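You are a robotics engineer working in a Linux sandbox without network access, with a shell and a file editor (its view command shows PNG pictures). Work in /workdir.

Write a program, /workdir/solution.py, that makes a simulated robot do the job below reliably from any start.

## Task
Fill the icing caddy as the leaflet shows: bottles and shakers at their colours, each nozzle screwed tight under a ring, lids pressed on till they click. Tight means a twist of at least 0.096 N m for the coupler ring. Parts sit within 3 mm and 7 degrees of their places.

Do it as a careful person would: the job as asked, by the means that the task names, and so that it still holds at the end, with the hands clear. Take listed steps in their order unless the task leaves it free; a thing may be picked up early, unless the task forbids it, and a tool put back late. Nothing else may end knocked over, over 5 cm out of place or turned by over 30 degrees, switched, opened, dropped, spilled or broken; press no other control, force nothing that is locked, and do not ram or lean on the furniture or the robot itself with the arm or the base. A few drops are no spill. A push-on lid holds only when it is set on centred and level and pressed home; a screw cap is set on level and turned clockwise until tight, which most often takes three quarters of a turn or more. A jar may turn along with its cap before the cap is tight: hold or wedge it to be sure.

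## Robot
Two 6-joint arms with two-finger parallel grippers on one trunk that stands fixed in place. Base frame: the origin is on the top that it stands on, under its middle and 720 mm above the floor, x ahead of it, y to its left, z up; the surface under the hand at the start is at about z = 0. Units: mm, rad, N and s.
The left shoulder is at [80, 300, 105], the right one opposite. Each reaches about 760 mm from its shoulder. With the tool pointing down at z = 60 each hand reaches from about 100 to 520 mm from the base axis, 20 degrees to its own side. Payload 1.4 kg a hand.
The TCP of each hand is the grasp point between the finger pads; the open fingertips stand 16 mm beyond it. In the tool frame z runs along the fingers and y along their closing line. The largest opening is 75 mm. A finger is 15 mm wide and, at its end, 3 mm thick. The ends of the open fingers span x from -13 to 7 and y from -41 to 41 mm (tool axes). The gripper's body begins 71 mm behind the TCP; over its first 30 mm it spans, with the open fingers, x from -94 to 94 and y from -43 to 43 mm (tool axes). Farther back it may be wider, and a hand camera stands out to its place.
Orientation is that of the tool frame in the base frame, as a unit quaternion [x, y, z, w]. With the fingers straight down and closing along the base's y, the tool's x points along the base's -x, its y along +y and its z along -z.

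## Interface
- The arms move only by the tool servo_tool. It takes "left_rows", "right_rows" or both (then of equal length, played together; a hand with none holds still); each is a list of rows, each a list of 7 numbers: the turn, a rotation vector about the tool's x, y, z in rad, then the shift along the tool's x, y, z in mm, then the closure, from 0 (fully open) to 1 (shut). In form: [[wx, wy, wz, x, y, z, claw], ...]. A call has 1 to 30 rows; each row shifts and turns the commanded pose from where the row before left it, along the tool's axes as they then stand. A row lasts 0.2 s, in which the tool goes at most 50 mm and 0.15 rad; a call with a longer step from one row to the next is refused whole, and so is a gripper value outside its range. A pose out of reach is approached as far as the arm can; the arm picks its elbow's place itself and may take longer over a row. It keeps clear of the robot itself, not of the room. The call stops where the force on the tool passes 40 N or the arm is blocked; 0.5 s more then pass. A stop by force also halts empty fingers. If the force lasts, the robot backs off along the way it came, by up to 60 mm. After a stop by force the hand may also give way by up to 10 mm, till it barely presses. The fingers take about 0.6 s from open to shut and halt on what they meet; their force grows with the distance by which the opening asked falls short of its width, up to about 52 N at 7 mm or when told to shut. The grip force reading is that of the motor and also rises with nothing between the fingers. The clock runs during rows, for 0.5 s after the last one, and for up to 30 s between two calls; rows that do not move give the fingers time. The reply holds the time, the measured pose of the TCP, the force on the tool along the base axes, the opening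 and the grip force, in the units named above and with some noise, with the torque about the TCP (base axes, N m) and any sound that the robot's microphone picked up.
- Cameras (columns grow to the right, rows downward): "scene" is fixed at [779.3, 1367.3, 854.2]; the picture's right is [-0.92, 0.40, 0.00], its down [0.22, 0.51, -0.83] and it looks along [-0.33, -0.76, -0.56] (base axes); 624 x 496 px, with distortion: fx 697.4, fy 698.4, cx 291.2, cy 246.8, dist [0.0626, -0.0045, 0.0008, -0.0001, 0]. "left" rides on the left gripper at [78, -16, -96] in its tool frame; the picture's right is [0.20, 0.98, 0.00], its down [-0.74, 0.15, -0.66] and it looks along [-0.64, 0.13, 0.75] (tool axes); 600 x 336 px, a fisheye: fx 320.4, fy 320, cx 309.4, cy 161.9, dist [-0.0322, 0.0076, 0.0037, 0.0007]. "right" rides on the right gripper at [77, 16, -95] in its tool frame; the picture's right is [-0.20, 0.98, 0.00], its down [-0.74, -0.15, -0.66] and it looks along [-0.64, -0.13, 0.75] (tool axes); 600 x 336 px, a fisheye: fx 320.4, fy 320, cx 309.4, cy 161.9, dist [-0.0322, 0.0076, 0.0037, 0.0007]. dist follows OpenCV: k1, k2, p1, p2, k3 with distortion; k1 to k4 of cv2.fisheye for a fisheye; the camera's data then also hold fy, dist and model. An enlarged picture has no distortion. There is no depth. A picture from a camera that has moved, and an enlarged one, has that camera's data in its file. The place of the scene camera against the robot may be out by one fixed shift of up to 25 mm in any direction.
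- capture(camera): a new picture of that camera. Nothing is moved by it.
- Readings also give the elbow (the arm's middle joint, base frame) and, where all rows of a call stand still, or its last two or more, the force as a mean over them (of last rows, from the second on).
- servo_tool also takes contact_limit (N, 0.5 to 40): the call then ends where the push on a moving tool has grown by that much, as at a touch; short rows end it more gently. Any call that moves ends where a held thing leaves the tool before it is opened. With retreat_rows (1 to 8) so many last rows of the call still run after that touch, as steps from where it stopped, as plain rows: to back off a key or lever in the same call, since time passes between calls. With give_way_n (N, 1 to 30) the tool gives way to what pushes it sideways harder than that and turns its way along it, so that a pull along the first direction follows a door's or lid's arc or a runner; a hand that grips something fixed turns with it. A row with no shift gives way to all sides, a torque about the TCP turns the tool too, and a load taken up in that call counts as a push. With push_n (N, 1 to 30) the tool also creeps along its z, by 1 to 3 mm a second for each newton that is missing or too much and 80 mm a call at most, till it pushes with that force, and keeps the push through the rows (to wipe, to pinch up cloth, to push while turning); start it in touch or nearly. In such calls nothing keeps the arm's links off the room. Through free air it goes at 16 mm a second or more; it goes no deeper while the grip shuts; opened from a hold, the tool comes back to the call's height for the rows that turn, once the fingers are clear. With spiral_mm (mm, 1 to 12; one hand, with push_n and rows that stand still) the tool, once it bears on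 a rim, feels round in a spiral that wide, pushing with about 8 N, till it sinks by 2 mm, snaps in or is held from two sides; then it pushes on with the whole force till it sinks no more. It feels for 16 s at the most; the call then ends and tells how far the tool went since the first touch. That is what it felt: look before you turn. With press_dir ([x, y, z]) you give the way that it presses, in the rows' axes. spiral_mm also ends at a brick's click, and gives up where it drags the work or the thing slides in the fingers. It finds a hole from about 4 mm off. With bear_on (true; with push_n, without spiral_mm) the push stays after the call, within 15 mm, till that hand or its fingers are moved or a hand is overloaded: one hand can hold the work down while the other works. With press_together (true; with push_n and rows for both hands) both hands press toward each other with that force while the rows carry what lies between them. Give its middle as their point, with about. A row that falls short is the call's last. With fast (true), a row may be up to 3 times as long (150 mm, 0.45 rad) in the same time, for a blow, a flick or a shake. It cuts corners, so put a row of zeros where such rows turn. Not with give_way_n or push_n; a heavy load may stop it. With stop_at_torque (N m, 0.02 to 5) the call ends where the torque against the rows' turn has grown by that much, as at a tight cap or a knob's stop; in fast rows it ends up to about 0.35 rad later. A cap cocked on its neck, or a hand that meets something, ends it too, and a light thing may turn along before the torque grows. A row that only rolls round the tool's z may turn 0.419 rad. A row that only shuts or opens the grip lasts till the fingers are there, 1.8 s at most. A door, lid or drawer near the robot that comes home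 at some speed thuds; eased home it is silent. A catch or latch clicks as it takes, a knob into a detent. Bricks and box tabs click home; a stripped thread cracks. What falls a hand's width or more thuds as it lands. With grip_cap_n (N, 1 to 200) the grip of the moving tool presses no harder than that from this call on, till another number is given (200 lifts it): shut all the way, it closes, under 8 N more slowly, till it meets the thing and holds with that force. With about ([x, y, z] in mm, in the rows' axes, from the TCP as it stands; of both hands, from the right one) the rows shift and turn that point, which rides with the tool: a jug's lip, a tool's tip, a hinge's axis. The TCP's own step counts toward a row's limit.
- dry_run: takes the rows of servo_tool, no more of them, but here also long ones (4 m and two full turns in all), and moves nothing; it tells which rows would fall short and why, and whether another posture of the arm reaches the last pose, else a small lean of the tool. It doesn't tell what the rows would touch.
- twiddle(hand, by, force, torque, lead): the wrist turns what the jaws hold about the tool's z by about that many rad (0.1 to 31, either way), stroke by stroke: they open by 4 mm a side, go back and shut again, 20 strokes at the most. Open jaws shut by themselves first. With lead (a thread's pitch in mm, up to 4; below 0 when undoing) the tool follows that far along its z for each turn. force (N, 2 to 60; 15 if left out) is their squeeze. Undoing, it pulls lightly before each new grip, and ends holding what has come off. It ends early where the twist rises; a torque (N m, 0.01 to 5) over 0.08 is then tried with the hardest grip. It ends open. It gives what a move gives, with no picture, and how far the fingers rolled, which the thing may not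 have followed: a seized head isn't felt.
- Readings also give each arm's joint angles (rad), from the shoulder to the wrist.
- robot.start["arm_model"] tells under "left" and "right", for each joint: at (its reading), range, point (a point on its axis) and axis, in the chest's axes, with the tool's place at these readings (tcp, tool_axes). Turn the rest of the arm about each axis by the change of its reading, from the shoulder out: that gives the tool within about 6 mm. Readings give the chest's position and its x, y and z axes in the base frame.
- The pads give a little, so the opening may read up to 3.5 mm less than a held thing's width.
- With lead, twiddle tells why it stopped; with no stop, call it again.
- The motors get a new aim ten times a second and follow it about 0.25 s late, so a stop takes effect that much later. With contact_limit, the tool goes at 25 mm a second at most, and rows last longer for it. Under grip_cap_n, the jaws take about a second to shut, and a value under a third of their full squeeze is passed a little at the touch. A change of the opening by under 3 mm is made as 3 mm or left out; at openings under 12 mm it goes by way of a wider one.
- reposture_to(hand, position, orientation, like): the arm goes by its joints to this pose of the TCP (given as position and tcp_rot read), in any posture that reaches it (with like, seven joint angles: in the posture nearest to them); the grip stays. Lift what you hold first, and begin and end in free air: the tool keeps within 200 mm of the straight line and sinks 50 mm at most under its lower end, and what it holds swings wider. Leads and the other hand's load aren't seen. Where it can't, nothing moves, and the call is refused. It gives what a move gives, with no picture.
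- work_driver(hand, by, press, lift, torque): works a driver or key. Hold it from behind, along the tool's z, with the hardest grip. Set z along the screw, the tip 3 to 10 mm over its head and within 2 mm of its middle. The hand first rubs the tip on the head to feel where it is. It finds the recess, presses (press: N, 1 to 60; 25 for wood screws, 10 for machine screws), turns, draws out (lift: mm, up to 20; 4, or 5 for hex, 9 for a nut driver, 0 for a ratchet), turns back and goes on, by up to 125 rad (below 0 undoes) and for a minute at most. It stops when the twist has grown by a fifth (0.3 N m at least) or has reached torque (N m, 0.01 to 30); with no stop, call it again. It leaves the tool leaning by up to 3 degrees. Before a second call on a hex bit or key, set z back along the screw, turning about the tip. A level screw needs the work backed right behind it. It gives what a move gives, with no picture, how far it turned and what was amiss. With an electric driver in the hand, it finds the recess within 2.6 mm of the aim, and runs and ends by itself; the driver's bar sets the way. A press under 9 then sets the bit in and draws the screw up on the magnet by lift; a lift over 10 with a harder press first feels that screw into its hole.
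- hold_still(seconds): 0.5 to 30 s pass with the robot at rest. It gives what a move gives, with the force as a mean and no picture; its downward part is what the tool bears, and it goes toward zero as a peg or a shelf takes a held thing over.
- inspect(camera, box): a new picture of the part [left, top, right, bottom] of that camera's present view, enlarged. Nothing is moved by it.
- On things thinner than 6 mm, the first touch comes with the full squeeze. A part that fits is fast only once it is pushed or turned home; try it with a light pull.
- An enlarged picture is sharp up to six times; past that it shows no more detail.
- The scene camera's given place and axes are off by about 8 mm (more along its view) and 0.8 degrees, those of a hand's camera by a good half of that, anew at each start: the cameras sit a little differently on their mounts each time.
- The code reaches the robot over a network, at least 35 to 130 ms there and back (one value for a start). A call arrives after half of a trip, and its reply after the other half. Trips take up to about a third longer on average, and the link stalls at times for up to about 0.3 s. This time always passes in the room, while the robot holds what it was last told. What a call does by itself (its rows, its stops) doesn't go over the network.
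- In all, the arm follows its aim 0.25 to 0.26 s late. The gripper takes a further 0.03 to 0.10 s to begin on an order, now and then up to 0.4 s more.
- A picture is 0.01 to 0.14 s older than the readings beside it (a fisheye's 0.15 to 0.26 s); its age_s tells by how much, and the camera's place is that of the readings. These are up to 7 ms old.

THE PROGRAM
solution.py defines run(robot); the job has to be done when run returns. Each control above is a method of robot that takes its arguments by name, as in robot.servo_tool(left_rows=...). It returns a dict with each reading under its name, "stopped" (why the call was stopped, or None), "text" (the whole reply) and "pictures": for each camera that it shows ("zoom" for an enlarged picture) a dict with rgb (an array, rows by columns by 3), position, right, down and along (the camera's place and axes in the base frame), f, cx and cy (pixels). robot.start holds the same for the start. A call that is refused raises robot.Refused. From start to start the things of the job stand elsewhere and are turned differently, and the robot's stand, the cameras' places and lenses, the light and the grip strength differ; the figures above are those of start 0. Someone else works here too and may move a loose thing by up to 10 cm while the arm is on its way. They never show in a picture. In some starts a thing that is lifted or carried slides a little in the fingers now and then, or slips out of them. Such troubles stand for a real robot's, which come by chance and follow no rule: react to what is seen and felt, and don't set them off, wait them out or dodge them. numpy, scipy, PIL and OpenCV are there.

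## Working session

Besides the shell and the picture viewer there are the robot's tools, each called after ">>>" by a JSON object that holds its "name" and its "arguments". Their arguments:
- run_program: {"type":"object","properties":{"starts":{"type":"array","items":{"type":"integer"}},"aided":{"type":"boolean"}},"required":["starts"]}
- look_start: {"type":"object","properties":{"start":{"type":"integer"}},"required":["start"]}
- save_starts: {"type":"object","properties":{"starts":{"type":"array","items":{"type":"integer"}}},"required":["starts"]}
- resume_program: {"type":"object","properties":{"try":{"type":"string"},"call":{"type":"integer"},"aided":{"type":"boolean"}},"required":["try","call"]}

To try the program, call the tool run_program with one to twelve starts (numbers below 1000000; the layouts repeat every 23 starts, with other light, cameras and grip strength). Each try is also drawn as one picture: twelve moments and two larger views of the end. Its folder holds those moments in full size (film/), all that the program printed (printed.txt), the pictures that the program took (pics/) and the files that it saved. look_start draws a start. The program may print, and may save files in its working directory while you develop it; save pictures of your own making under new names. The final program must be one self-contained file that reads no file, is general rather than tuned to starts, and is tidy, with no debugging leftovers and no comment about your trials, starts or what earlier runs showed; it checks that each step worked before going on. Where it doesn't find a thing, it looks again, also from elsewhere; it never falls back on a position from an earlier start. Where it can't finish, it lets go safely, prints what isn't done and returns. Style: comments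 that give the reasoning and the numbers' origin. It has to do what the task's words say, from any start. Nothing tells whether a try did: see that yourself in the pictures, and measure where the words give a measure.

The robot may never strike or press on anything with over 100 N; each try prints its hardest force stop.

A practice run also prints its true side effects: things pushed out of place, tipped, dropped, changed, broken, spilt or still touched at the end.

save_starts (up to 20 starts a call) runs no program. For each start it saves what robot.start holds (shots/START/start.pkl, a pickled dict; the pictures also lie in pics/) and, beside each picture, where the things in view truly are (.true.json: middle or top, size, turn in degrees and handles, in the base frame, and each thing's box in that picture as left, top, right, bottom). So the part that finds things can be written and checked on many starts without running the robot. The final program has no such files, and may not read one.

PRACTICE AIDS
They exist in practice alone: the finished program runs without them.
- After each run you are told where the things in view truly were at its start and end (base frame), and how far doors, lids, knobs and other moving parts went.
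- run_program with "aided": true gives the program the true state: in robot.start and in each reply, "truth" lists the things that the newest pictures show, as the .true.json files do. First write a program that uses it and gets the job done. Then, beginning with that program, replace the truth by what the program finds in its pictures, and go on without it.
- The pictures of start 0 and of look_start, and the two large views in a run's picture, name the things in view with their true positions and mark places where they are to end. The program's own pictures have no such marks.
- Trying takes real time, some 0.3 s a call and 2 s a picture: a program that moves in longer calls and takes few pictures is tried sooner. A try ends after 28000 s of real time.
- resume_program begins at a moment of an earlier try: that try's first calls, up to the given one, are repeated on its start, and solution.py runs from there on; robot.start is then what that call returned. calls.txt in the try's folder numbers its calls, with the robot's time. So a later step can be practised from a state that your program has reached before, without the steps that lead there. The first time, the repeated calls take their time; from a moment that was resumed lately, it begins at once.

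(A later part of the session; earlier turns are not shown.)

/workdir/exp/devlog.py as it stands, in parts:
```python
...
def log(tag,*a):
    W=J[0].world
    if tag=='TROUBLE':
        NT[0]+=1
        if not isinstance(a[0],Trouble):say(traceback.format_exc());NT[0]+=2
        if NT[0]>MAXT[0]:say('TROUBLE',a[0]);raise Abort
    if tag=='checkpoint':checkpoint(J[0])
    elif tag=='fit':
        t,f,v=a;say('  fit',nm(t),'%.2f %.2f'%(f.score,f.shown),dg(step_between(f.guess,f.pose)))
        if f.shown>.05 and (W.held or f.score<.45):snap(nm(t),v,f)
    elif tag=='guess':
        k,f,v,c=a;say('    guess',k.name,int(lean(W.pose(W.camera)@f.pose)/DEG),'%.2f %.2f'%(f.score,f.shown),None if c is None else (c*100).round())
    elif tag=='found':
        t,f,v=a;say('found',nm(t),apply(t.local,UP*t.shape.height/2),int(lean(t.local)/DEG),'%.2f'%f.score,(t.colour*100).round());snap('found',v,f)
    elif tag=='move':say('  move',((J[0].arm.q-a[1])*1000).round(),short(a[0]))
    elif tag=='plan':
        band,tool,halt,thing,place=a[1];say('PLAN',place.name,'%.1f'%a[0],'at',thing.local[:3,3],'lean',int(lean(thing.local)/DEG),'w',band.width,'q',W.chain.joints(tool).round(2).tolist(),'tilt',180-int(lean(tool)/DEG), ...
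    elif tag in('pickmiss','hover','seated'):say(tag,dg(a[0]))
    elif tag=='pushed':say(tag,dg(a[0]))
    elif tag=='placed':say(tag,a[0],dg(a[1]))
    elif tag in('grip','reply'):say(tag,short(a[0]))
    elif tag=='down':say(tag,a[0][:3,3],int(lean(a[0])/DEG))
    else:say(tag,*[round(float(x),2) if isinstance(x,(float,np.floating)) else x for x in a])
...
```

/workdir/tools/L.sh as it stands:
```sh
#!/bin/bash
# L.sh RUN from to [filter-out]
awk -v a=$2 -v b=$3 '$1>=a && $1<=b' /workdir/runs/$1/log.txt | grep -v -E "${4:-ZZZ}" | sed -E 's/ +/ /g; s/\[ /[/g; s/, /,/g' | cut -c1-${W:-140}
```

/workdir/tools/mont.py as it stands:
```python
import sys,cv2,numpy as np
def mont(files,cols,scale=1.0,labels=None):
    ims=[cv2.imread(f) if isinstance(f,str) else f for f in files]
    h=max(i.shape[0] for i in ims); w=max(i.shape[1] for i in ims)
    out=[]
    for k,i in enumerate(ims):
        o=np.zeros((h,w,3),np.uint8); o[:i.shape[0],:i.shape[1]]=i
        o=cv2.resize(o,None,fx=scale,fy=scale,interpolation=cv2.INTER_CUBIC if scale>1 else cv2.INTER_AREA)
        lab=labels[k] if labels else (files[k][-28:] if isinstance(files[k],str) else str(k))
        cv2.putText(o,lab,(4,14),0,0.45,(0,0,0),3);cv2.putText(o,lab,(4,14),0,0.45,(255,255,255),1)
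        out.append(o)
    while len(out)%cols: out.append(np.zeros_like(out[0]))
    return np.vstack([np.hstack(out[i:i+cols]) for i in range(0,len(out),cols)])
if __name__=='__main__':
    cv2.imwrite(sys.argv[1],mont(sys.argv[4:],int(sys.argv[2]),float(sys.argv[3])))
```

>>> {"name": "run_program", "arguments": {"starts": [0,1,2,3,7,8]}}

```text
start 0: the program ran to its end; ended at 1480 s after 1010 calls; force stops 0; side effects: none; picture: runs/025_start0/film.png
truly, at the start (base frame, mm): sprinkle shaker middle [423.0, 673.0, 26.0], turned 99.0 degrees; icing bottle middle [587.0, 429.0, 49.0], turned -18.0 degrees; icing nozzle middle [267.0, 379.0, 16.0], turned 74.0 degrees; icing bottle middle [658.0, 339.0, 49.0], turned -135.0 degrees; icing nozzle middle [160.0, 235.0, 16.0], turned 90.0 degrees; icing bottle middle [634.0, 520.0, 49.0], turned 33.0 degrees; icing nozzle middle [270.0, 233.0, 22.0], turned 160.0 degrees; icing bottle middle [718.0, 400.0, 49.0], turned -135.0 degrees; icing nozzle middle [194.0, 252.0, 8.0], turned -135.0 degrees; sprinkle shaker middle [556.0, 485.0, 32.0], turned 55.0 degrees; sprinkle shaker middle [411.0, 409.0, 32.0], turned -151.0 degrees; coupler ring middle [209.0, 53.0, 14.0], turned -135.0 degrees; coupler ring middle [159.0, 4.0, 14.0], turned -135.0 degrees; coupler ring middle [139.0, 110.0, 14.0], turned 178.0 degrees; coupler ring middle [97.0, 43.0, 14.0], turned -42.0 degrees; shaker lid middle [258.0, 4.0, 13.0], turned -135.0 degrees
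truly, at the end (base frame, mm): sprinkle shaker middle [353.0, 163.0, 38.0], turned -137.0 degrees; icing bottle middle [466.0, 185.0, 55.0], turned -46.0 degrees; icing nozzle middle [421.0, 139.0, 106.0], turned 1.0 degrees; icing bottle middle [421.0, 139.0, 55.0], turned -45.0 degrees; icing nozzle middle [376.0, 94.0, 106.0], turned 123.0 degrees; icing bottle middle [376.0, 94.0, 55.0], turned -47.0 degrees; icing nozzle middle [466.0, 185.0, 106.0], turned 129.0 degrees; icing bottle middle [331.0, 49.0, 55.0], turned 132.0 degrees; icing nozzle middle [331.0, 50.0, 106.0], turned 7.0 degrees; sprinkle shaker middle [399.0, 208.0, 38.0], turned -6.0 degrees; sprinkle shaker middle [308.0, 117.0, 38.0], turned -121.0 degrees; coupler ring middle [466.0, 185.0, 88.0], turned -104.0 degrees; coupler ring middle [421.0, 139.0, 88.0], turned -104.0 degrees; coupler ring middle [376.0, 94.0, 88.0], turned -83.0 degrees; coupler ring middle [331.0, 49.0, 88.0], turned -177.0 degrees; shaker lid middle [353.0, 163.0, 63.0], turned -55.0 degrees
the fingers cannot be brought to a shaker
undone 0 cpu 93

start 1: the program ran to its end; ended at 174 s after 145 calls; force stops 0; side effects: none; picture: runs/025_start1/film.png
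truly, at the start (base frame, mm): sprinkle shaker middle [620.0, 528.0, 32.0], turned -82.0 degrees; icing bottle middle [496.0, 334.0, 49.0], turned 37.0 degrees; icing nozzle middle [406.0, 314.0, 22.0], turned 42.0 degrees; icing bottle middle [681.0, 315.0, 49.0], turned -100.0 degrees; icing nozzle middle [271.0, 354.0, 16.0], turned -169.0 degrees; icing bottle middle [636.0, 453.0, 49.0], turned -87.0 degrees; icing nozzle middle [223.0, 222.0, 22.0], turned -70.0 degrees; icing bottle middle [718.0, 400.0, 49.0], turned -135.0 degrees; icing nozzle middle [223.0, 166.0, 22.0], turned -135.0 degrees; sprinkle shaker middle [507.0, 577.0, 16.0], turned 43.0 degrees; sprinkle shaker middle [444.0, 395.0, 32.0], turned 51.0 degrees; coupler ring middle [209.0, 53.0, 14.0], turned -135.0 degrees; coupler ring middle [159.0, 4.0, 14.0], turned -135.0 degrees; coupler ring middle [174.0, 193.0, 11.0], turned -53.0 degrees; coupler ring middle [122.0, 81.0, 14.0], turned 40.0 degrees; shaker lid middle [258.0, 4.0, 13.0], turned -135.0 degrees
truly, at the end (base frame, mm): sprinkle shaker middle [620.0, 528.0, 32.0], turned -82.0 degrees; icing bottle middle [466.0, 186.0, 55.0], turned -45.0 degrees; icing nozzle middle [406.0, 314.0, 22.0], turned 42.0 degrees; icing bottle middle [681.0, 315.0, 49.0], turned -100.0 degrees; icing nozzle middle [271.0, 354.0, 16.0], turned -169.0 degrees; icing bottle middle [633.0, 450.0, 49.0], turned -85.0 degrees; icing nozzle middle [223.0, 222.0, 22.0], turned -70.0 degrees; icing bottle middle [718.0, 400.0, 49.0], turned -135.0 degrees; sprinkle shaker middle [507.0, 577.0, 16.0], turned 43.0 degrees; sprinkle shaker middle [444.0, 395.0, 32.0], turned 51.0 degrees; coupler ring middle [159.0, 4.0, 14.0], turned -135.0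 degrees; coupler ring middle [174.0, 193.0, 11.0], turned -53.0 degrees; coupler ring middle [122.0, 81.0, 14.0], turned 40.0 degrees; shaker lid middle [258.0, 4.0, 13.0], turned -135.0 degrees; shaker lid middle [209.0, -46.0, 13.0], turned -135.0 degrees; shaker lid middle [308.0, -42.0, 13.0], turned 178.0 degrees
a bottle is no longer where it was
a bottle is no longer where it was
a bottle is no longer where it was
a bottle is no longer where it was
a bottle is no longer where it was
a bottle is no longer where it was
ABORT
undone 17 cpu 34

start 2: the program ran to its end; ended at 1404 s after 929 calls; force stops 0; side effects: none; picture: runs/025_start2/film.png
truly, at the start (base frame, mm): sprinkle shaker middle [164.0, -66.0, 32.0], turned 176.0 degrees; icing bottle middle [290.0, -145.0, 49.0], turned -90.0 degrees; icing nozzle middle [139.0, -336.0, 19.0], turned -51.0 degrees; icing bottle middle [394.0, -134.0, 49.0], turned -47.0 degrees; icing nozzle middle [138.0, -468.0, 19.0], turned -156.0 degrees; icing bottle middle [290.0, -60.0, 49.0], turned -90.0 degrees; icing nozzle middle [218.0, -524.0, 22.0], turned 13.0 degrees; icing bottle middle [362.0, -30.0, 49.0], turned -145.0 degrees; icing nozzle middle [111.0, -574.0, 8.0], turned -94.0 degrees; sprinkle shaker middle [229.0, -89.0, 32.0], turned -156.0 degrees; sprinkle shaker middle [182.0, -265.0, 32.0], turned 169.0 degrees; coupler ring middle [260.0, -665.0, 14.0], turned -90.0 degrees; coupler ring middle [260.0, -735.0, 14.0], turned -90.0 degrees; coupler ring middle [163.0, -662.0, 14.0], turned -94.0 degrees; coupler ring middle [45.0, -623.0, 8.0], turned 88.0 degrees; shaker lid middle [330.0, -665.0, 13.0], turned -90.0 degrees
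truly, at the end (base frame, mm): sprinkle shaker middle [285.0, -485.0, 38.0], turned 23.0 degrees; icing bottle middle [349.0, -389.0, 55.0], turned -92.0 degrees; icing nozzle middle [138.0, -336.0, 19.0], turned -50.0 degrees; icing bottle middle [349.0, -454.0, 55.0], turned 180.0 degrees; icing nozzle middle [349.0, -389.0, 106.0], turned -167.0 degrees; icing bottle middle [350.0, -517.0, 55.0], turned 90.0 degrees; icing nozzle middle [349.0, -454.0, 106.0], turned 144.0 degrees; icing bottle middle [349.0, -581.0, 55.0], turned 90.0 degrees; icing nozzle middle [350.0, -517.0, 106.0], turned -69.0 degrees; sprinkle shaker middle [285.0, -421.0, 38.0], turned 70.0 degrees; sprinkle shaker middle [285.0, -549.0, 38.0], turned 152.0 degrees; coupler ring middle [349.0, -454.0, 88.0], turned -44.0 degrees; coupler ring middle [350.0, -517.0, 88.0], turned -50.0 degrees; coupler ring middle [163.0, -662.0, 14.0], turned -94.0 degrees; coupler ring middle [349.0, -389.0, 88.0], turned 166.0 degrees; shaker lid middle [285.0, -421.0, 63.0], turned -60.0 degrees
no nozzle is to be found within reach
no nozzle is to be found within reach
the brown shaker does not go in
the brown shaker does not go in
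a lid is no longer where it was
undone 2 cpu 106

start 3: the program ran to its end; ended at 1358 s after 883 calls; force stops 0; side effects: none; picture: runs/025_start3/film.png
truly, at the start (base frame, mm): sprinkle shaker middle [640.0, 554.0, 32.0], turned -113.0 degrees; icing bottle middle [564.0, 402.0, 49.0], turned -70.0 degrees; icing nozzle middle [435.0, 322.0, 22.0], turned 116.0 degrees; icing bottle middle [658.0, 339.0, 49.0], turned -135.0 degrees; icing nozzle middle [341.0, 246.0, 22.0], turned -51.0 degrees; icing bottle middle [670.0, 405.0, 49.0], turned -126.0 degrees; icing nozzle middle [257.0, 256.0, 22.0], turned 112.0 degrees; icing bottle middle [731.0, 433.0, 49.0], turned -58.0 degrees; icing nozzle middle [219.0, 234.0, 19.0], turned -137.0 degrees; sprinkle shaker middle [473.0, 618.0, 26.0], turned 64.0 degrees; sprinkle shaker middle [394.0, 464.0, 16.0], turned -136.0 degrees; coupler ring middle [209.0, 53.0, 14.0], turned -135.0 degrees; coupler ring middle [170.0, -6.0, 14.0], turned 34.0 degrees; coupler ring middle [139.0, 215.0, 8.0], turned -175.0 degrees; coupler ring middle [110.0, 53.0, 14.0], turned -135.0 degrees; shaker lid middle [258.0, 4.0, 13.0], turned -135.0 degrees
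truly, at the end (base frame, mm): sprinkle shaker middle [353.0, 163.0, 38.0], turned -104.0 degrees; icing bottle middle [466.0, 184.0, 55.0], turned -135.0 degrees; icing nozzle middle [466.0, 184.0, 106.0], turned 91.0 degrees; icing bottle middle [422.0, 140.0, 55.0], turned -135.0 degrees; icing nozzle middle [376.0, 94.0, 106.0], turned -37.0 degrees; icing bottle middle [376.0, 94.0, 55.0], turned -136.0 degrees; icing nozzle middle [423.0, 140.0, 106.0], turned 58.0 degrees; icing bottle middle [331.0, 50.0, 55.0], turned -137.0 degrees; icing nozzle middle [331.0, 50.0, 106.0], turned 147.0 degrees; sprinkle shaker middle [398.0, 208.0, 38.0], turned -44.0 degrees; sprinkle shaker middle [308.0, 118.0, 38.0], turned 121.0 degrees; coupler ring middle [422.0, 140.0, 88.0], turned -115.0 degrees; coupler ring middle [466.0, 184.0, 88.0], turned 87.0 degrees; coupler ring middle [331.0, 50.0, 88.0], turned 35.0 degrees; coupler ring middle [376.0, 94.0, 88.0], turned -21.0 degrees; shaker lid middle [353.0, 163.0, 63.0], turned -60.0 degrees
the arm met something on its way
the arm met something on its way
the fingers cannot be brought to a shaker
undone 0 cpu 55

start 7: the program ran to its end; ended at 935 s after 611 calls; force stops 0; side effects: icing shaker3 is still touched; picture: runs/025_start7/film.png
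truly, at the start (base frame, mm): sprinkle shaker middle [205.0, -30.0, 32.0], turned -90.0 degrees; icing bottle middle [309.0, -145.0, 49.0], turned -118.0 degrees; icing nozzle middle [135.0, -316.0, 16.0], turned -64.0 degrees; icing bottle middle [399.0, -129.0, 49.0], turned 28.0 degrees; icing nozzle middle [61.0, -470.0, 16.0], turned 156.0 degrees; icing bottle middle [264.0, -69.0, 49.0], turned 49.0 degrees; icing nozzle middle [152.0, -528.0, 22.0], turned 54.0 degrees; icing bottle middle [375.0, -60.0, 49.0], turned -90.0 degrees; icing nozzle middle [108.0, -622.0, 16.0], turned 180.0 degrees; sprinkle shaker middle [168.0, -83.0, 32.0], turned -142.0 degrees; sprinkle shaker middle [201.0, -261.0, 32.0], turned -109.0 degrees; coupler ring middle [260.0, -665.0, 14.0], turned -90.0 degrees; coupler ring middle [260.0, -735.0, 14.0], turned -90.0 degrees; coupler ring middle [178.0, -594.0, 14.0], turned -77.0 degrees; coupler ring middle [210.0, -760.0, 14.0], turned 1.0 degrees; shaker lid middle [330.0, -665.0, 13.0], turned -90.0 degrees
truly, at the end (base frame, mm): sprinkle shaker middle [285.0, -485.0, 38.0], turned 114.0 degrees; icing bottle middle [349.0, -389.0, 55.0], turned 178.0 degrees; icing nozzle middle [135.0, -316.0, 16.0], turned -64.0 degrees; icing bottle middle [349.0, -454.0, 55.0], turned -1.0 degrees; icing nozzle middle [349.0, -454.0, 106.0], turned 121.0 degrees; icing bottle middle [349.0, -517.0, 55.0], turned -3.0 degrees; icing nozzle middle [349.0, -518.0, 106.0], turned 18.0 degrees; icing bottle middle [350.0, -582.0, 55.0], turned 180.0 degrees; icing nozzle middle [349.0, -389.0, 106.0], turned -94.0 degrees; sprinkle shaker middle [285.0, -421.0, 38.0], turned 65.0 degrees; sprinkle shaker middle [285.0, -550.0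, 75.0], turned 144.0 degrees; coupler ring middle [349.0, -454.0, 88.0], turned -43.0 degrees; coupler ring middle [349.0, -517.0, 88.0], turned -115.0 degrees; coupler ring middle [349.0, -389.0, 88.0], turned -14.0 degrees; coupler ring middle [210.0, -760.0, 14.0], turned 1.0 degrees; shaker lid middle [330.0, -665.0, 13.0], turned -90.0 degrees
the fingers cannot be brought to a nozzle
the fingers cannot be brought to a nozzle
no nozzle is to be found within reach
no nozzle is to be found within reach
the brown shaker does not go in
the brown shaker does not go in
ABORT
undone 6 cpu 48

start 8: the program ran to its end; ended at 1203 s after 801 calls; force stops 0; side effects: none; picture: runs/025_start8/film.png
truly, at the start (base frame, mm): sprinkle shaker middle [642.0, 591.0, 32.0], turned 27.0 degrees; icing bottle middle [597.0, 470.0, 49.0], turned -135.0 degrees; icing nozzle middle [379.0, 416.0, 22.0], turned -15.0 degrees; icing bottle middle [673.0, 410.0, 49.0], turned 177.0 degrees; icing nozzle middle [210.0, 350.0, 16.0], turned -123.0 degrees; icing bottle middle [690.0, 546.0, 49.0], turned 30.0 degrees; icing nozzle middle [258.0, 238.0, 22.0], turned 75.0 degrees; icing bottle middle [718.0, 470.0, 49.0], turned -135.0 degrees; icing nozzle middle [164.0, 405.0, 16.0], turned -100.0 degrees; sprinkle shaker middle [470.0, 650.0, 26.0], turned 140.0 degrees; sprinkle shaker middle [466.0, 518.0, 32.0], turned -27.0 degrees; coupler ring middle [209.0, 124.0, 14.0], turned -135.0 degrees; coupler ring middle [159.0, 74.0, 14.0], turned -135.0 degrees; coupler ring middle [178.0, 167.0, 14.0], turned 158.0 degrees; coupler ring middle [119.0, 136.0, 14.0], turned -144.0 degrees; shaker lid middle [260.0, 64.0, 13.0], turned 90.0 degrees
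truly, at the end (base frame, mm): sprinkle shaker middle [353.0, 233.0, 38.0], turned 46.0 degrees; icing bottle middle [467.0, 256.0, 55.0], turned 135.0 degrees; icing nozzle middle [467.0, 255.0, 106.0], turned -31.0 degrees; icing bottle middle [421.0, 210.0, 55.0], turned -135.0 degrees; icing nozzle middle [422.0, 210.0, 106.0], turned -47.0 degrees; icing bottle middle [376.0, 164.0, 55.0], turned 135.0 degrees; icing nozzle middle [331.0, 119.0, 106.0], turned 5.0 degrees; icing bottle middle [331.0, 119.0, 55.0], turned 135.0 degrees; icing nozzle middle [376.0, 165.0, 106.0], turned 114.0 degrees; sprinkle shaker middle [308.0, 188.0, 38.0], turned -94.0 degrees; sprinkle shaker middle [398.0, 278.0, 38.0], turned -87.0 degrees; coupler ring middle [467.0, 256.0, 88.0], turned -94.0 degrees; coupler ring middle [421.0, 210.0, 88.0], turned -20.0 degrees; coupler ring middle [376.0, 164.0, 88.0], turned 177.0 degrees; coupler ring middle [331.0, 119.0, 88.0], turned 101.0 degrees; shaker lid middle [398.0, 278.0, 63.0], turned 155.0 degrees
the lid is not to be seen in the fingers
no lid is to be found within reach
no lid is to be found within reach
undone 1 cpu 59
```

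```bash
cd /workdir; for s in 0 1 2 3 7 8; do echo "== $s"; grep -E "TROUBLE" runs/025_start$s/log.txt | cut -c1-80; done; W=150 tools/L.sh 025_start1 48 100 "guess|route"
```

```text
== 0
914 TROUBLE the fingers cannot be brought to a shaker
== 1
75 TROUBLE a bottle is no longer where it was
89 TROUBLE a bottle is no longer where it was
103 TROUBLE a bottle is no longer where it was
117 TROUBLE a bottle is no longer where it was
131 TROUBLE a bottle is no longer where it was
145 TROUBLE a bottle is no longer where it was
== 2
426 TROUBLE no nozzle is to be found within reach
432 TROUBLE no nozzle is to be found within reach
736 TROUBLE the brown shaker does not go in
789 TROUBLE the brown shaker does not go in
876 TROUBLE a lid is no longer where it was
== 3
107 TROUBLE the arm met something on its way
202 TROUBLE the arm met something on its way
697 TROUBLE the fingers cannot be brought to a shaker
== 7
235 TROUBLE the fingers cannot be brought to a nozzle
256 TROUBLE the fingers cannot be brought to a nozzle
260 TROUBLE no nozzle is to be found within reach
271 TROUBLE no nozzle is to be found within reach
562 TROUBLE the brown shaker does not go in
611 TROUBLE the brown shaker does not go in
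== 8
751 TROUBLE the lid is not to be seen in the fingers
787 TROUBLE no lid is to be found within reach
797 TROUBLE no lid is to be found within reach
48 fit Caddy 0.92 0.51 rot [0.2 -0.2 0.1] xyz [-0.6 -1.3 -0.6]
48 fit Board 0.93 0.27 rot [0.1 -0.1 0.1] xyz [2. -0.9 0.1]
48 fit bottle 0.00 0.00 rot [0. 0. 0.] xyz [0. 0. 0.]
48 fit bottle 0.00 0.00 rot [0. 0. 0.] xyz [0. 0. 0.]
48 fit bottle 0.00 0.00 rot [0. 0. 0.] xyz [0. 0. 0.]
48 fit shaker 0.00 0.00 rot [0. 0. 0.] xyz [0. 0. 0.]
48 fit shaker 0.00 0.00 rot [0. 0. 0.] xyz [0. 0. 0.]
48 fit bottle 0.00 0.00 rot [0. 0. 0.] xyz [0. 0. 0.]
48 fit lid 0.77 1.00 rot [-0. -0.2 0.2] xyz [1.4 0.9 1.2]
48 fit lid 0.81 1.00 rot [0. -0. -0.] xyz [0.1 0.1 -0.2]
48 fit ring 0.50 0.21 rot [0. -0. 0.1] xyz [0.1 -0.1 -0.4]
48 fit lid 0.80 0.84 rot [-0. -0. -0.1] xyz [0. 0.1 -0.2]
48 fit ring 0.66 1.00 rot [0. -0.1 0.4] xyz [0.9 -0.3 1.2]
48 fit ring 0.00 0.00 rot [0. 0. 0.] xyz [0. 0. 0.]
48 fit ring 0.00 0.00 rot [0. 0. 0.] xyz [0. 0. 0.]
48 fit nozzle 0.00 0.00 rot [0. 0. 0.] xyz [0. 0. 0.]
48 fit nozzle 0.50 1.00 rot [-0. 0. -0.1] xyz [0.4 -0.3 0.5]
48 fit nozzle 0.00 0.00 rot [0. 0. 0.] xyz [0. 0. 0.]
48 fit nozzle 0.00 0.00 rot [0. 0. 0.] xyz [0. 0. 0.]
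50 move [-0. 9. -18. -6. 3. 10.] t 41.9 F [-1.4,-2.6,-1.6] M [-0.03,-0.04,0.05] open 0.0 gf 43.5 
51 fit Caddy 0.00 0.00 rot [0. 0. 0.] xyz [0. 0. 0.]
51 fit Board 0.93 0.13 rot [0. -0.3 -0.4] xyz [-3.7 -1.1 -2.5]
51 fit bottle 0.00 0.00 rot [0. 0. 0.] xyz [0. 0. 0.]
51 fit bottle 0.00 0.00 rot [0. 0. 0.] xyz [0. 0. 0.]
51 fit bottle 0.00 0.00 rot [0. 0. 0.] xyz [0. 0. 0.]
51 fit shaker 0.00 0.00 rot [0. 0. 0.] xyz [0. 0. 0.]
51 fit shaker 0.00 0.00 rot [0. 0. 0.] xyz [0. 0. 0.]
51 fit bottle 0.00 0.00 rot [0. 0. 0.] xyz [0. 0. 0.]
51 fit lid 0.00 0.00 rot [0. 0. 0.] xyz [0. 0. 0.]
51 fit lid 0.00 0.00 rot [0. 0. 0.] xyz [0. 0. 0.]
51 fit ring 0.00 0.00 rot [0. 0. 0.] xyz [0. 0. 0.]
51 fit lid 0.00 0.00 rot [0. 0. 0.] xyz [0. 0. 0.]
51 fit ring 0.00 0.00 rot [0. 0. 0.] xyz [0. 0. 0.]
51 fit ring 0.00 0.00 rot [0. 0. 0.] xyz [0. 0. 0.]
51 fit ring 0.00 0.00 rot [0. 0. 0.] xyz [0. 0. 0.]
51 fit nozzle 0.00 0.00 rot [0. 0. 0.] xyz [0. 0. 0.]
51 fit nozzle 0.00 0.00 rot [0. 0. 0.] xyz [0. 0. 0.]
51 fit nozzle 0.00 0.00 rot [0. 0. 0.] xyz [0. 0. 0.]
51 fit nozzle 0.00 0.00 rot [0. 0. 0.] xyz [0. 0. 0.]
53 found shaker [492.7 579.6 16.2] 89 0.71 [95. 26. 15.]
53 cpu 12.66374394 {'bottle': 4,'nozzle': 4,'ring': 4,'shaker': 3,'lid': 3}
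53 caddy [361.9 142.1 6. ] -134.7096930188496
53 CHECKPOINT 53
53 colours [0.5,0.48,0.02,0.52,0.27,0.72,0.54,0.02,0.02,0.53,0.51,0.24,0.43,0.1,0.39,0.62]
53 colours [0.5,0.48,0.02,0.52,0.27,0.72,0.54,0.02,0.02,0.53,0.51,0.24,0.43,0.1,0.39,0.62]
53 PLAN pink bottle 1.2 at [482.8 336. 6. ] lean 0 w 40 q [0.11,0.67,1.17,1.2,-0.07,-0.54] tilt 8 halt None
54 move [-5. -8. 5. 4. -1. -12.] t 47.8 F [-3.2,-1.0,-0.9] M [0.02,0.02,0.01] open 51.8 gf 0.1 
55 fit bottle 0.76 1.00 rot [-0.2 0.1 0. ] xyz [0.2 1.4 0.4]
56 move [1. 12. -14. 11. 2. 8.] t 49.3 F [1.5,0.9,1.5] M [-0.02,0.0,0.02] open 51.8 gf 0.0 
57 move [2. 21. -6. 3. 2. -2.] t 51.5 F [3.8,0.4,0.3] M [-0.02,0.02,-0.03] open 51.8 gf 0.1 
58 fit bottle 0.74 1.00 rot [0. -0.2 0.1] xyz [0.2 0.8 -3.3]
58 pickmiss rot [-0.1 0.9 0. ] xyz [1.2 0.9 -9.2]
59 move [3. -3. 9. -11. -0. -2.] t 53.9 F [1.9,0.0,1.4] M [0.01,0.03,0.02] open 51.8 gf 0.0 
60 fit bottle 0.77 1.00 rot [0.2 0.3 0.2] xyz [2.4 -2.4 0.9]
60 pickmiss rot [-0. -0.5 0.1] xyz [1.2 0.6 0.8]
61 grip t 55.9 F [-0.3,-0.9,2.6] M [0.04,0.01,0.02] open 39.6 gf 22.1 
62 move [-0. 1. -2. 4. -2. -0.] t 57.4 F [-3.7,-1.4,-2.6] M [0.03,-0.01,0.01] open 39.6 gf 22.4 
63 fit bottle 0.74 0.96 rot [-0.2 0. 0.3] xyz [-0. 1.1 0.4]
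64 move [1. 12. 5. -4. 4. -1.] t 62.2 F [3.1,-0.9,0.0] M [0.05,0.01,0.02] open 39.6 gf 22.2 
65 fit bottle 0.79 0.96 rot [0. 0.2 -0.2] xyz [-0.1 -0. -0. ]
65 fit Caddy 0.74 0.21 rot [-0.1 0.1 -0. ] xyz [-0. 0.7 -1.1]
66 move [0. 2. 2. -2. 1. 3.] t 64.5 F [2.8,-1.3,0.1] M [0.01,0.01,0.03] open 39.6 gf 22.9 
67 fit bottle 0.78 0.96 rot [0. 0.1 -0.1] xyz [-0. -0. -0.]
67 fit Caddy 0.73 0.20 rot [-0.1 0.1 -0.1] xyz [-0.5 0.5 -0.2]
67 hover rot [0.1 0.2 -0.3] xyz [-0. 0.4 25.4]
68 move [-4. 2. -13. 16. -0. -5.] t 67.6 F [3.1,-1.3,6.8] M [0.18,0.07,0.0] open 39.6 gf 22.0 
69 fit bottle 0.76 0.83 rot [0. 0.1 -0.1] xyz [0. -0. -0.1]
69 pushed rot [0. 0.1 0.3] xyz [-0. 0.6 -0.7]
72 move [1. -9. 1. 1. 0. 1.] t 72.1 F [-3.0,0.8,-1.2] M [0.02,-0.02,0.02] open 51.8 gf 0.1 
73 fit Caddy 0.71 0.16 rot [0.1 0. -0.1] xyz [0.5 -0.5 0. ]
73 fit bottle 0.79 0.93 rot [0.4 0.6 -0.1] xyz [0.1 -0.5 -0.1]
73 placed [True,True] rot [-0.1 0.5 90.5] xyz [0. -0.4 -0.4]
73 CHECKPOINT 73
73 colours [0.48,0.02,0.52,0.72,0.54,0.02,0.1,0.39,0.62]
73 colours [0.48,0.02,0.52,0.72,0.54,0.02,0.1,0.39,0.62]
73 PLAN green bottle 9.0 at [624.4 456.7 6. ] lean 0 w 40 q [0.3,0.94,0.78,0.82,0.13,0.19] tilt 36 halt (array([511.3,313. ,6. ]),0)
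74 move [1. -20. 13. -17. -2. 1.] t 75.9 F [-4.0,-1.4,-0.3] M [0.04,0.01,0.02] open 51.8 gf 0.1 
75 fit bottle 0.07 0.86 rot [-0.1 -0.5 0.1] xyz [-5.6 0.8 2.1]
75 fit bottle 0.07 0.88 rot [0.2 -0.7 0.1] xyz [0.7 -2.1 10.1]
75 TROUBLE a bottle is no longer where it was
76 move [-4. -18. 22. -6. -1. -1.] t 78.0 F [1.3,-0.1,-0.4] M [0.03,-0.04,0.0] open 51.8 gf 0.1 
77 move [-7. -2. -13. 14. -10. -1.] t 82.5 F [0.9,1.0,0.3] M [0.02,-0.04,-0.03] open 0.0 gf 0.1 
78 fit Caddy 0.91 0.91 rot [0.1 0. -0.2] xyz [0.4 -1.4 -1. ]
78 fit bottle 0.72 0.83 rot [0.4 0.4 0.1] xyz [-0.3 -0.2 1. ]
78 CHECKPOINT 78
79 move [-1. 21. -49. 9. -4. -0.] t 86.0 F [-1.9,-2.2,-1.5] M [0.05,0.01,-0.03] open 0.0 gf 0.0 
80 fit Caddy 0.00 0.00 rot [0. 0. 0.] xyz [0. 0. 0.]
80 fit Board 0.94 0.25 rot [-0.2 -0.8 0.4] xyz [-2.6 2.6 2.4]
80 fit bottle 0.78 1.00 rot [-0.1 -0.2 -0.4] xyz [0.9 -0.5 1.3]
80 fit shaker 0.85 0.92 rot [-0.1 -0. 1.3] xyz [-0.4 -0.4 1.1]
80 fit shaker 0.77 0.78 rot [0.1 -0.7 -6.8] xyz [-0.7 0.8 0.4]
80 fit bottle 0.78 1.00 rot [-0. -0.4 -0.2] xyz [-2.6 -2.2 0.3]
80 fit lid 0.00 0.00 rot [0. 0. 0.] xyz [0. 0. 0.]
80 fit lid 0.00 0.00 rot [0. 0. 0.] xyz [0. 0. 0.]
80 fit ring 0.00 0.00 rot [0. 0. 0.] xyz [0. 0. 0.]
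80 fit lid 0.00 0.00 rot [0. 0. 0.] xyz [0. 0. 0.]
80 fit ring 0.00 0.00 rot [0. 0. 0.] xyz [0. 0. 0.]
80 fit ring 0.00 0.00 rot [0. 0. 0.] xyz [0. 0. 0.]
80 fit ring 0.00 0.00 rot [0. 0. 0.] xyz [0. 0. 0.]
80 fit nozzle 0.00 0.00 rot [0. 0. 0.] xyz [0. 0. 0.]
80 fit nozzle 0.00 0.00 rot [0. 0. 0.] xyz [0. 0. 0.]
80 fit nozzle 0.00 0.00 rot [0. 0. 0.] xyz [0. 0. 0.]
80 fit nozzle 0.00 0.00 rot [0. 0. 0.] xyz [0. 0. 0.]
80 fit shaker 0.00 0.00 rot [0. 0. 0.] xyz [0. 0. 0.]
81 found bottle [621.4 456.7 48.9] 0 0.80 [58. 72. 38.]
87 colours [0.72,0.54,0.02,0.1,0.39,0.62,0.37,0.15,0.45]
87 PLAN green bottle 9.5 at [621.2 456.7 5.9] lean 0 w 24.6 q [0.23,0.95,0.65,0.96,-0.2,-0.28] tilt 35 halt (array([510.5,313. ,6. ]),0)
88 move [3. -17. 12. -24. 10. -10.] t 95.6 F [-2.5,-0.3,-0.4] M [-0.05,-0.07,-0.02] open 37.0 gf 0.1 
89 fit bottle 0.07 0.89 rot [-0.4 -0.5 -0.3] xyz [-6. 4. 3.1]
89 fit bottle 0.07 0.99 rot [-1.6 1.1 -1.1] xyz [2.6 13.5 13.9]
89 TROUBLE a bottle is no longer where it was
90 move [-0. -10. 21. -13. -2. 8.] t 97.7 F [2.2,0.6,-0.6] M [0.02,-0.05,0.0] open 37.0 gf 0.0 
91 move [1. 3. -9. 22. -1. 8.] t 101.6 F [1.9,0.2,1.6] M [0.07,-0.04,0.03] open 0.0 gf 34.1 
92 fit Caddy 0.91 0.91 rot [0. -0.1 0.1] xyz [-0.4 0.4 -0.1]
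92 fit bottle 0.70 0.83 rot [0.1 0.2 0.1] xyz [-0.3 -0.3 1. ]
92 CHECKPOINT 92
93 move [2. 17. -44. 9. -0. -6.] t 105.1 F [-2.2,-1.9,-2.0] M [0.07,0.03,0.01] open 0.0 gf 34.5 
94 fit Caddy 0.00 0.00 rot [0. 0. 0.] xyz [0. 0. 0.]
94 fit Board 0.95 0.26 rot [-0.1 -0.4 0.2] xyz [-2.1 1.1 0.9]
94 fit bottle 0.79 1.00 rot [-0.1 -0.1 -0.3] xyz [0.1 -0.5 0.9]
94 fit shaker 0.83 0.94 rot [-0.1 0.1 1.8] xyz [-0.2 -0.5 1.5]
94 fit shaker 0.77 0.82 rot [0.1 -0.3 0. ] xyz [0.1 0.5 0.9]
94 fit bottle 0.77 1.00 rot [-0.1 -0.2 0. ] xyz [-0. -0.3 0.4]
94 fit lid 0.00 0.00 rot [0. 0. 0.] xyz [0. 0. 0.]
94 fit lid 0.00 0.00 rot [0. 0. 0.] xyz [0. 0. 0.]
94 fit ring 0.00 0.00 rot [0. 0. 0.] xyz [0. 0. 0.]
94 fit lid 0.00 0.00 rot [0. 0. 0.] xyz [0. 0. 0.]
94 fit ring 0.00 0.00 rot [0. 0. 0.] xyz [0. 0. 0.]
94 fit ring 0.00 0.00 rot [0. 0. 0.] xyz [0. 0. 0.]
94 fit ring 0.00 0.00 rot [0. 0. 0.] xyz [0. 0. 0.]
94 fit nozzle 0.00 0.00 rot [0. 0. 0.] xyz [0. 0. 0.]
94 fit nozzle 0.00 0.00 rot [0. 0. 0.] xyz [0. 0. 0.]
94 fit nozzle 0.00 0.00 rot [0. 0. 0.] xyz [0. 0. 0.]
94 fit nozzle 0.00 0.00 rot [0. 0. 0.] xyz [0. 0. 0.]
94 fit shaker 0.00 0.00 rot [0. 0. 0.] xyz [0. 0. 0.]
95 found bottle [621.5 456.7 49. ] 0 0.81 [58. 72. 38.]
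```

View /workdir/runs/025_start0/film.png

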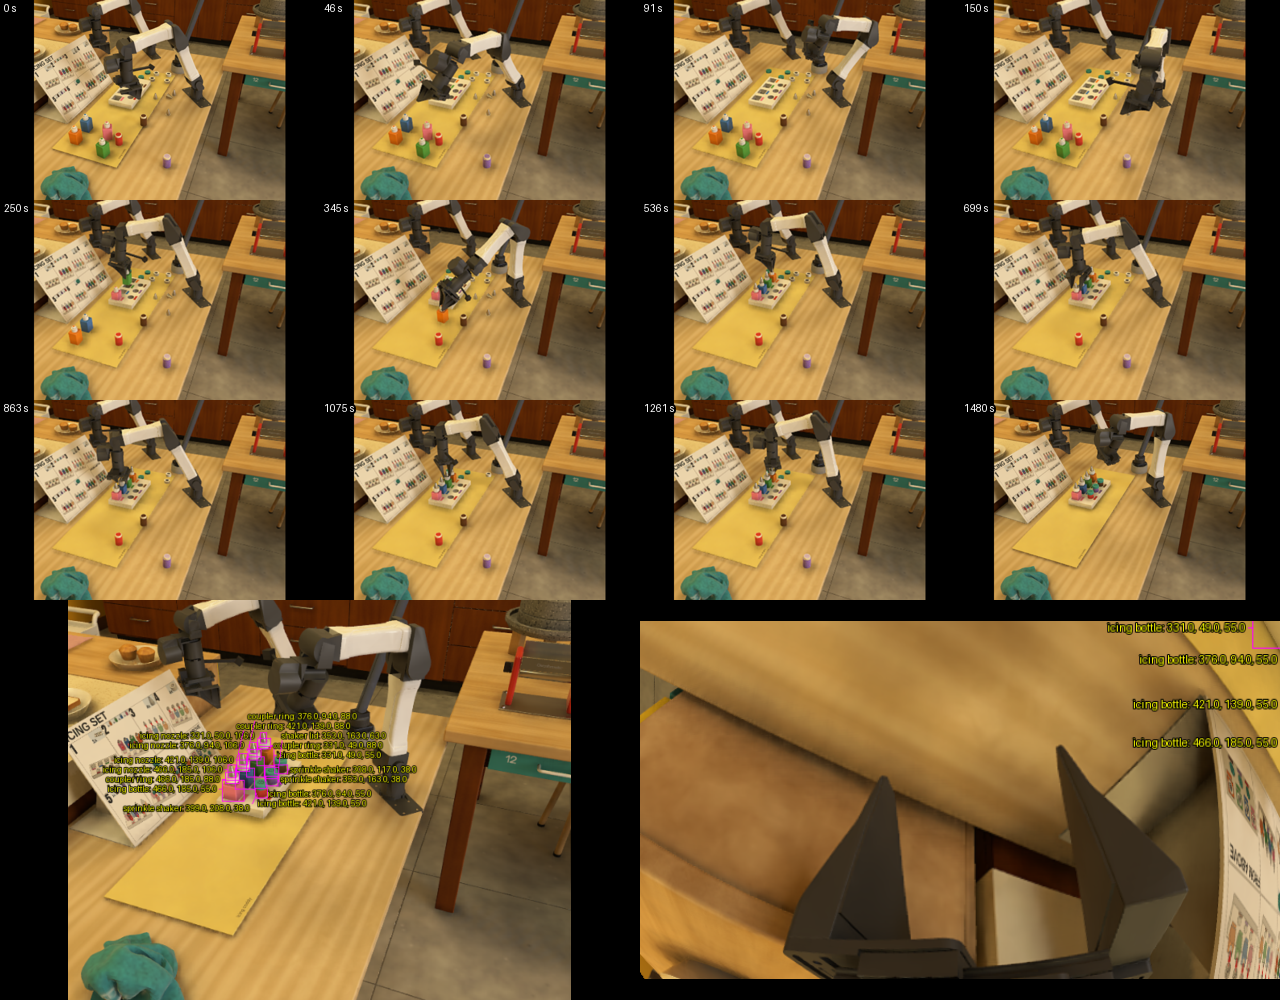

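```bash
cd /workdir && sed -i "s/t,f,v=a;say('  fit'/t,f,v=a\n        if f.shown>0:say('  fit'/" exp/devlog.py && sed -i 's/grep -v -E "${4:-ZZZ}"/grep -v -E "${4:-ZZZ}|0.00 0.00 rot"/' tools/L.sh && python3 tools/mont.py v/a.png 3 0.7 runs/025_start1/fits/075_* runs/025_start1/fits/089_bottle_* runs/025_start1/fits/081_found* runs/025_start1/fits/103_bottle_* 
```

```text
(no output)
```

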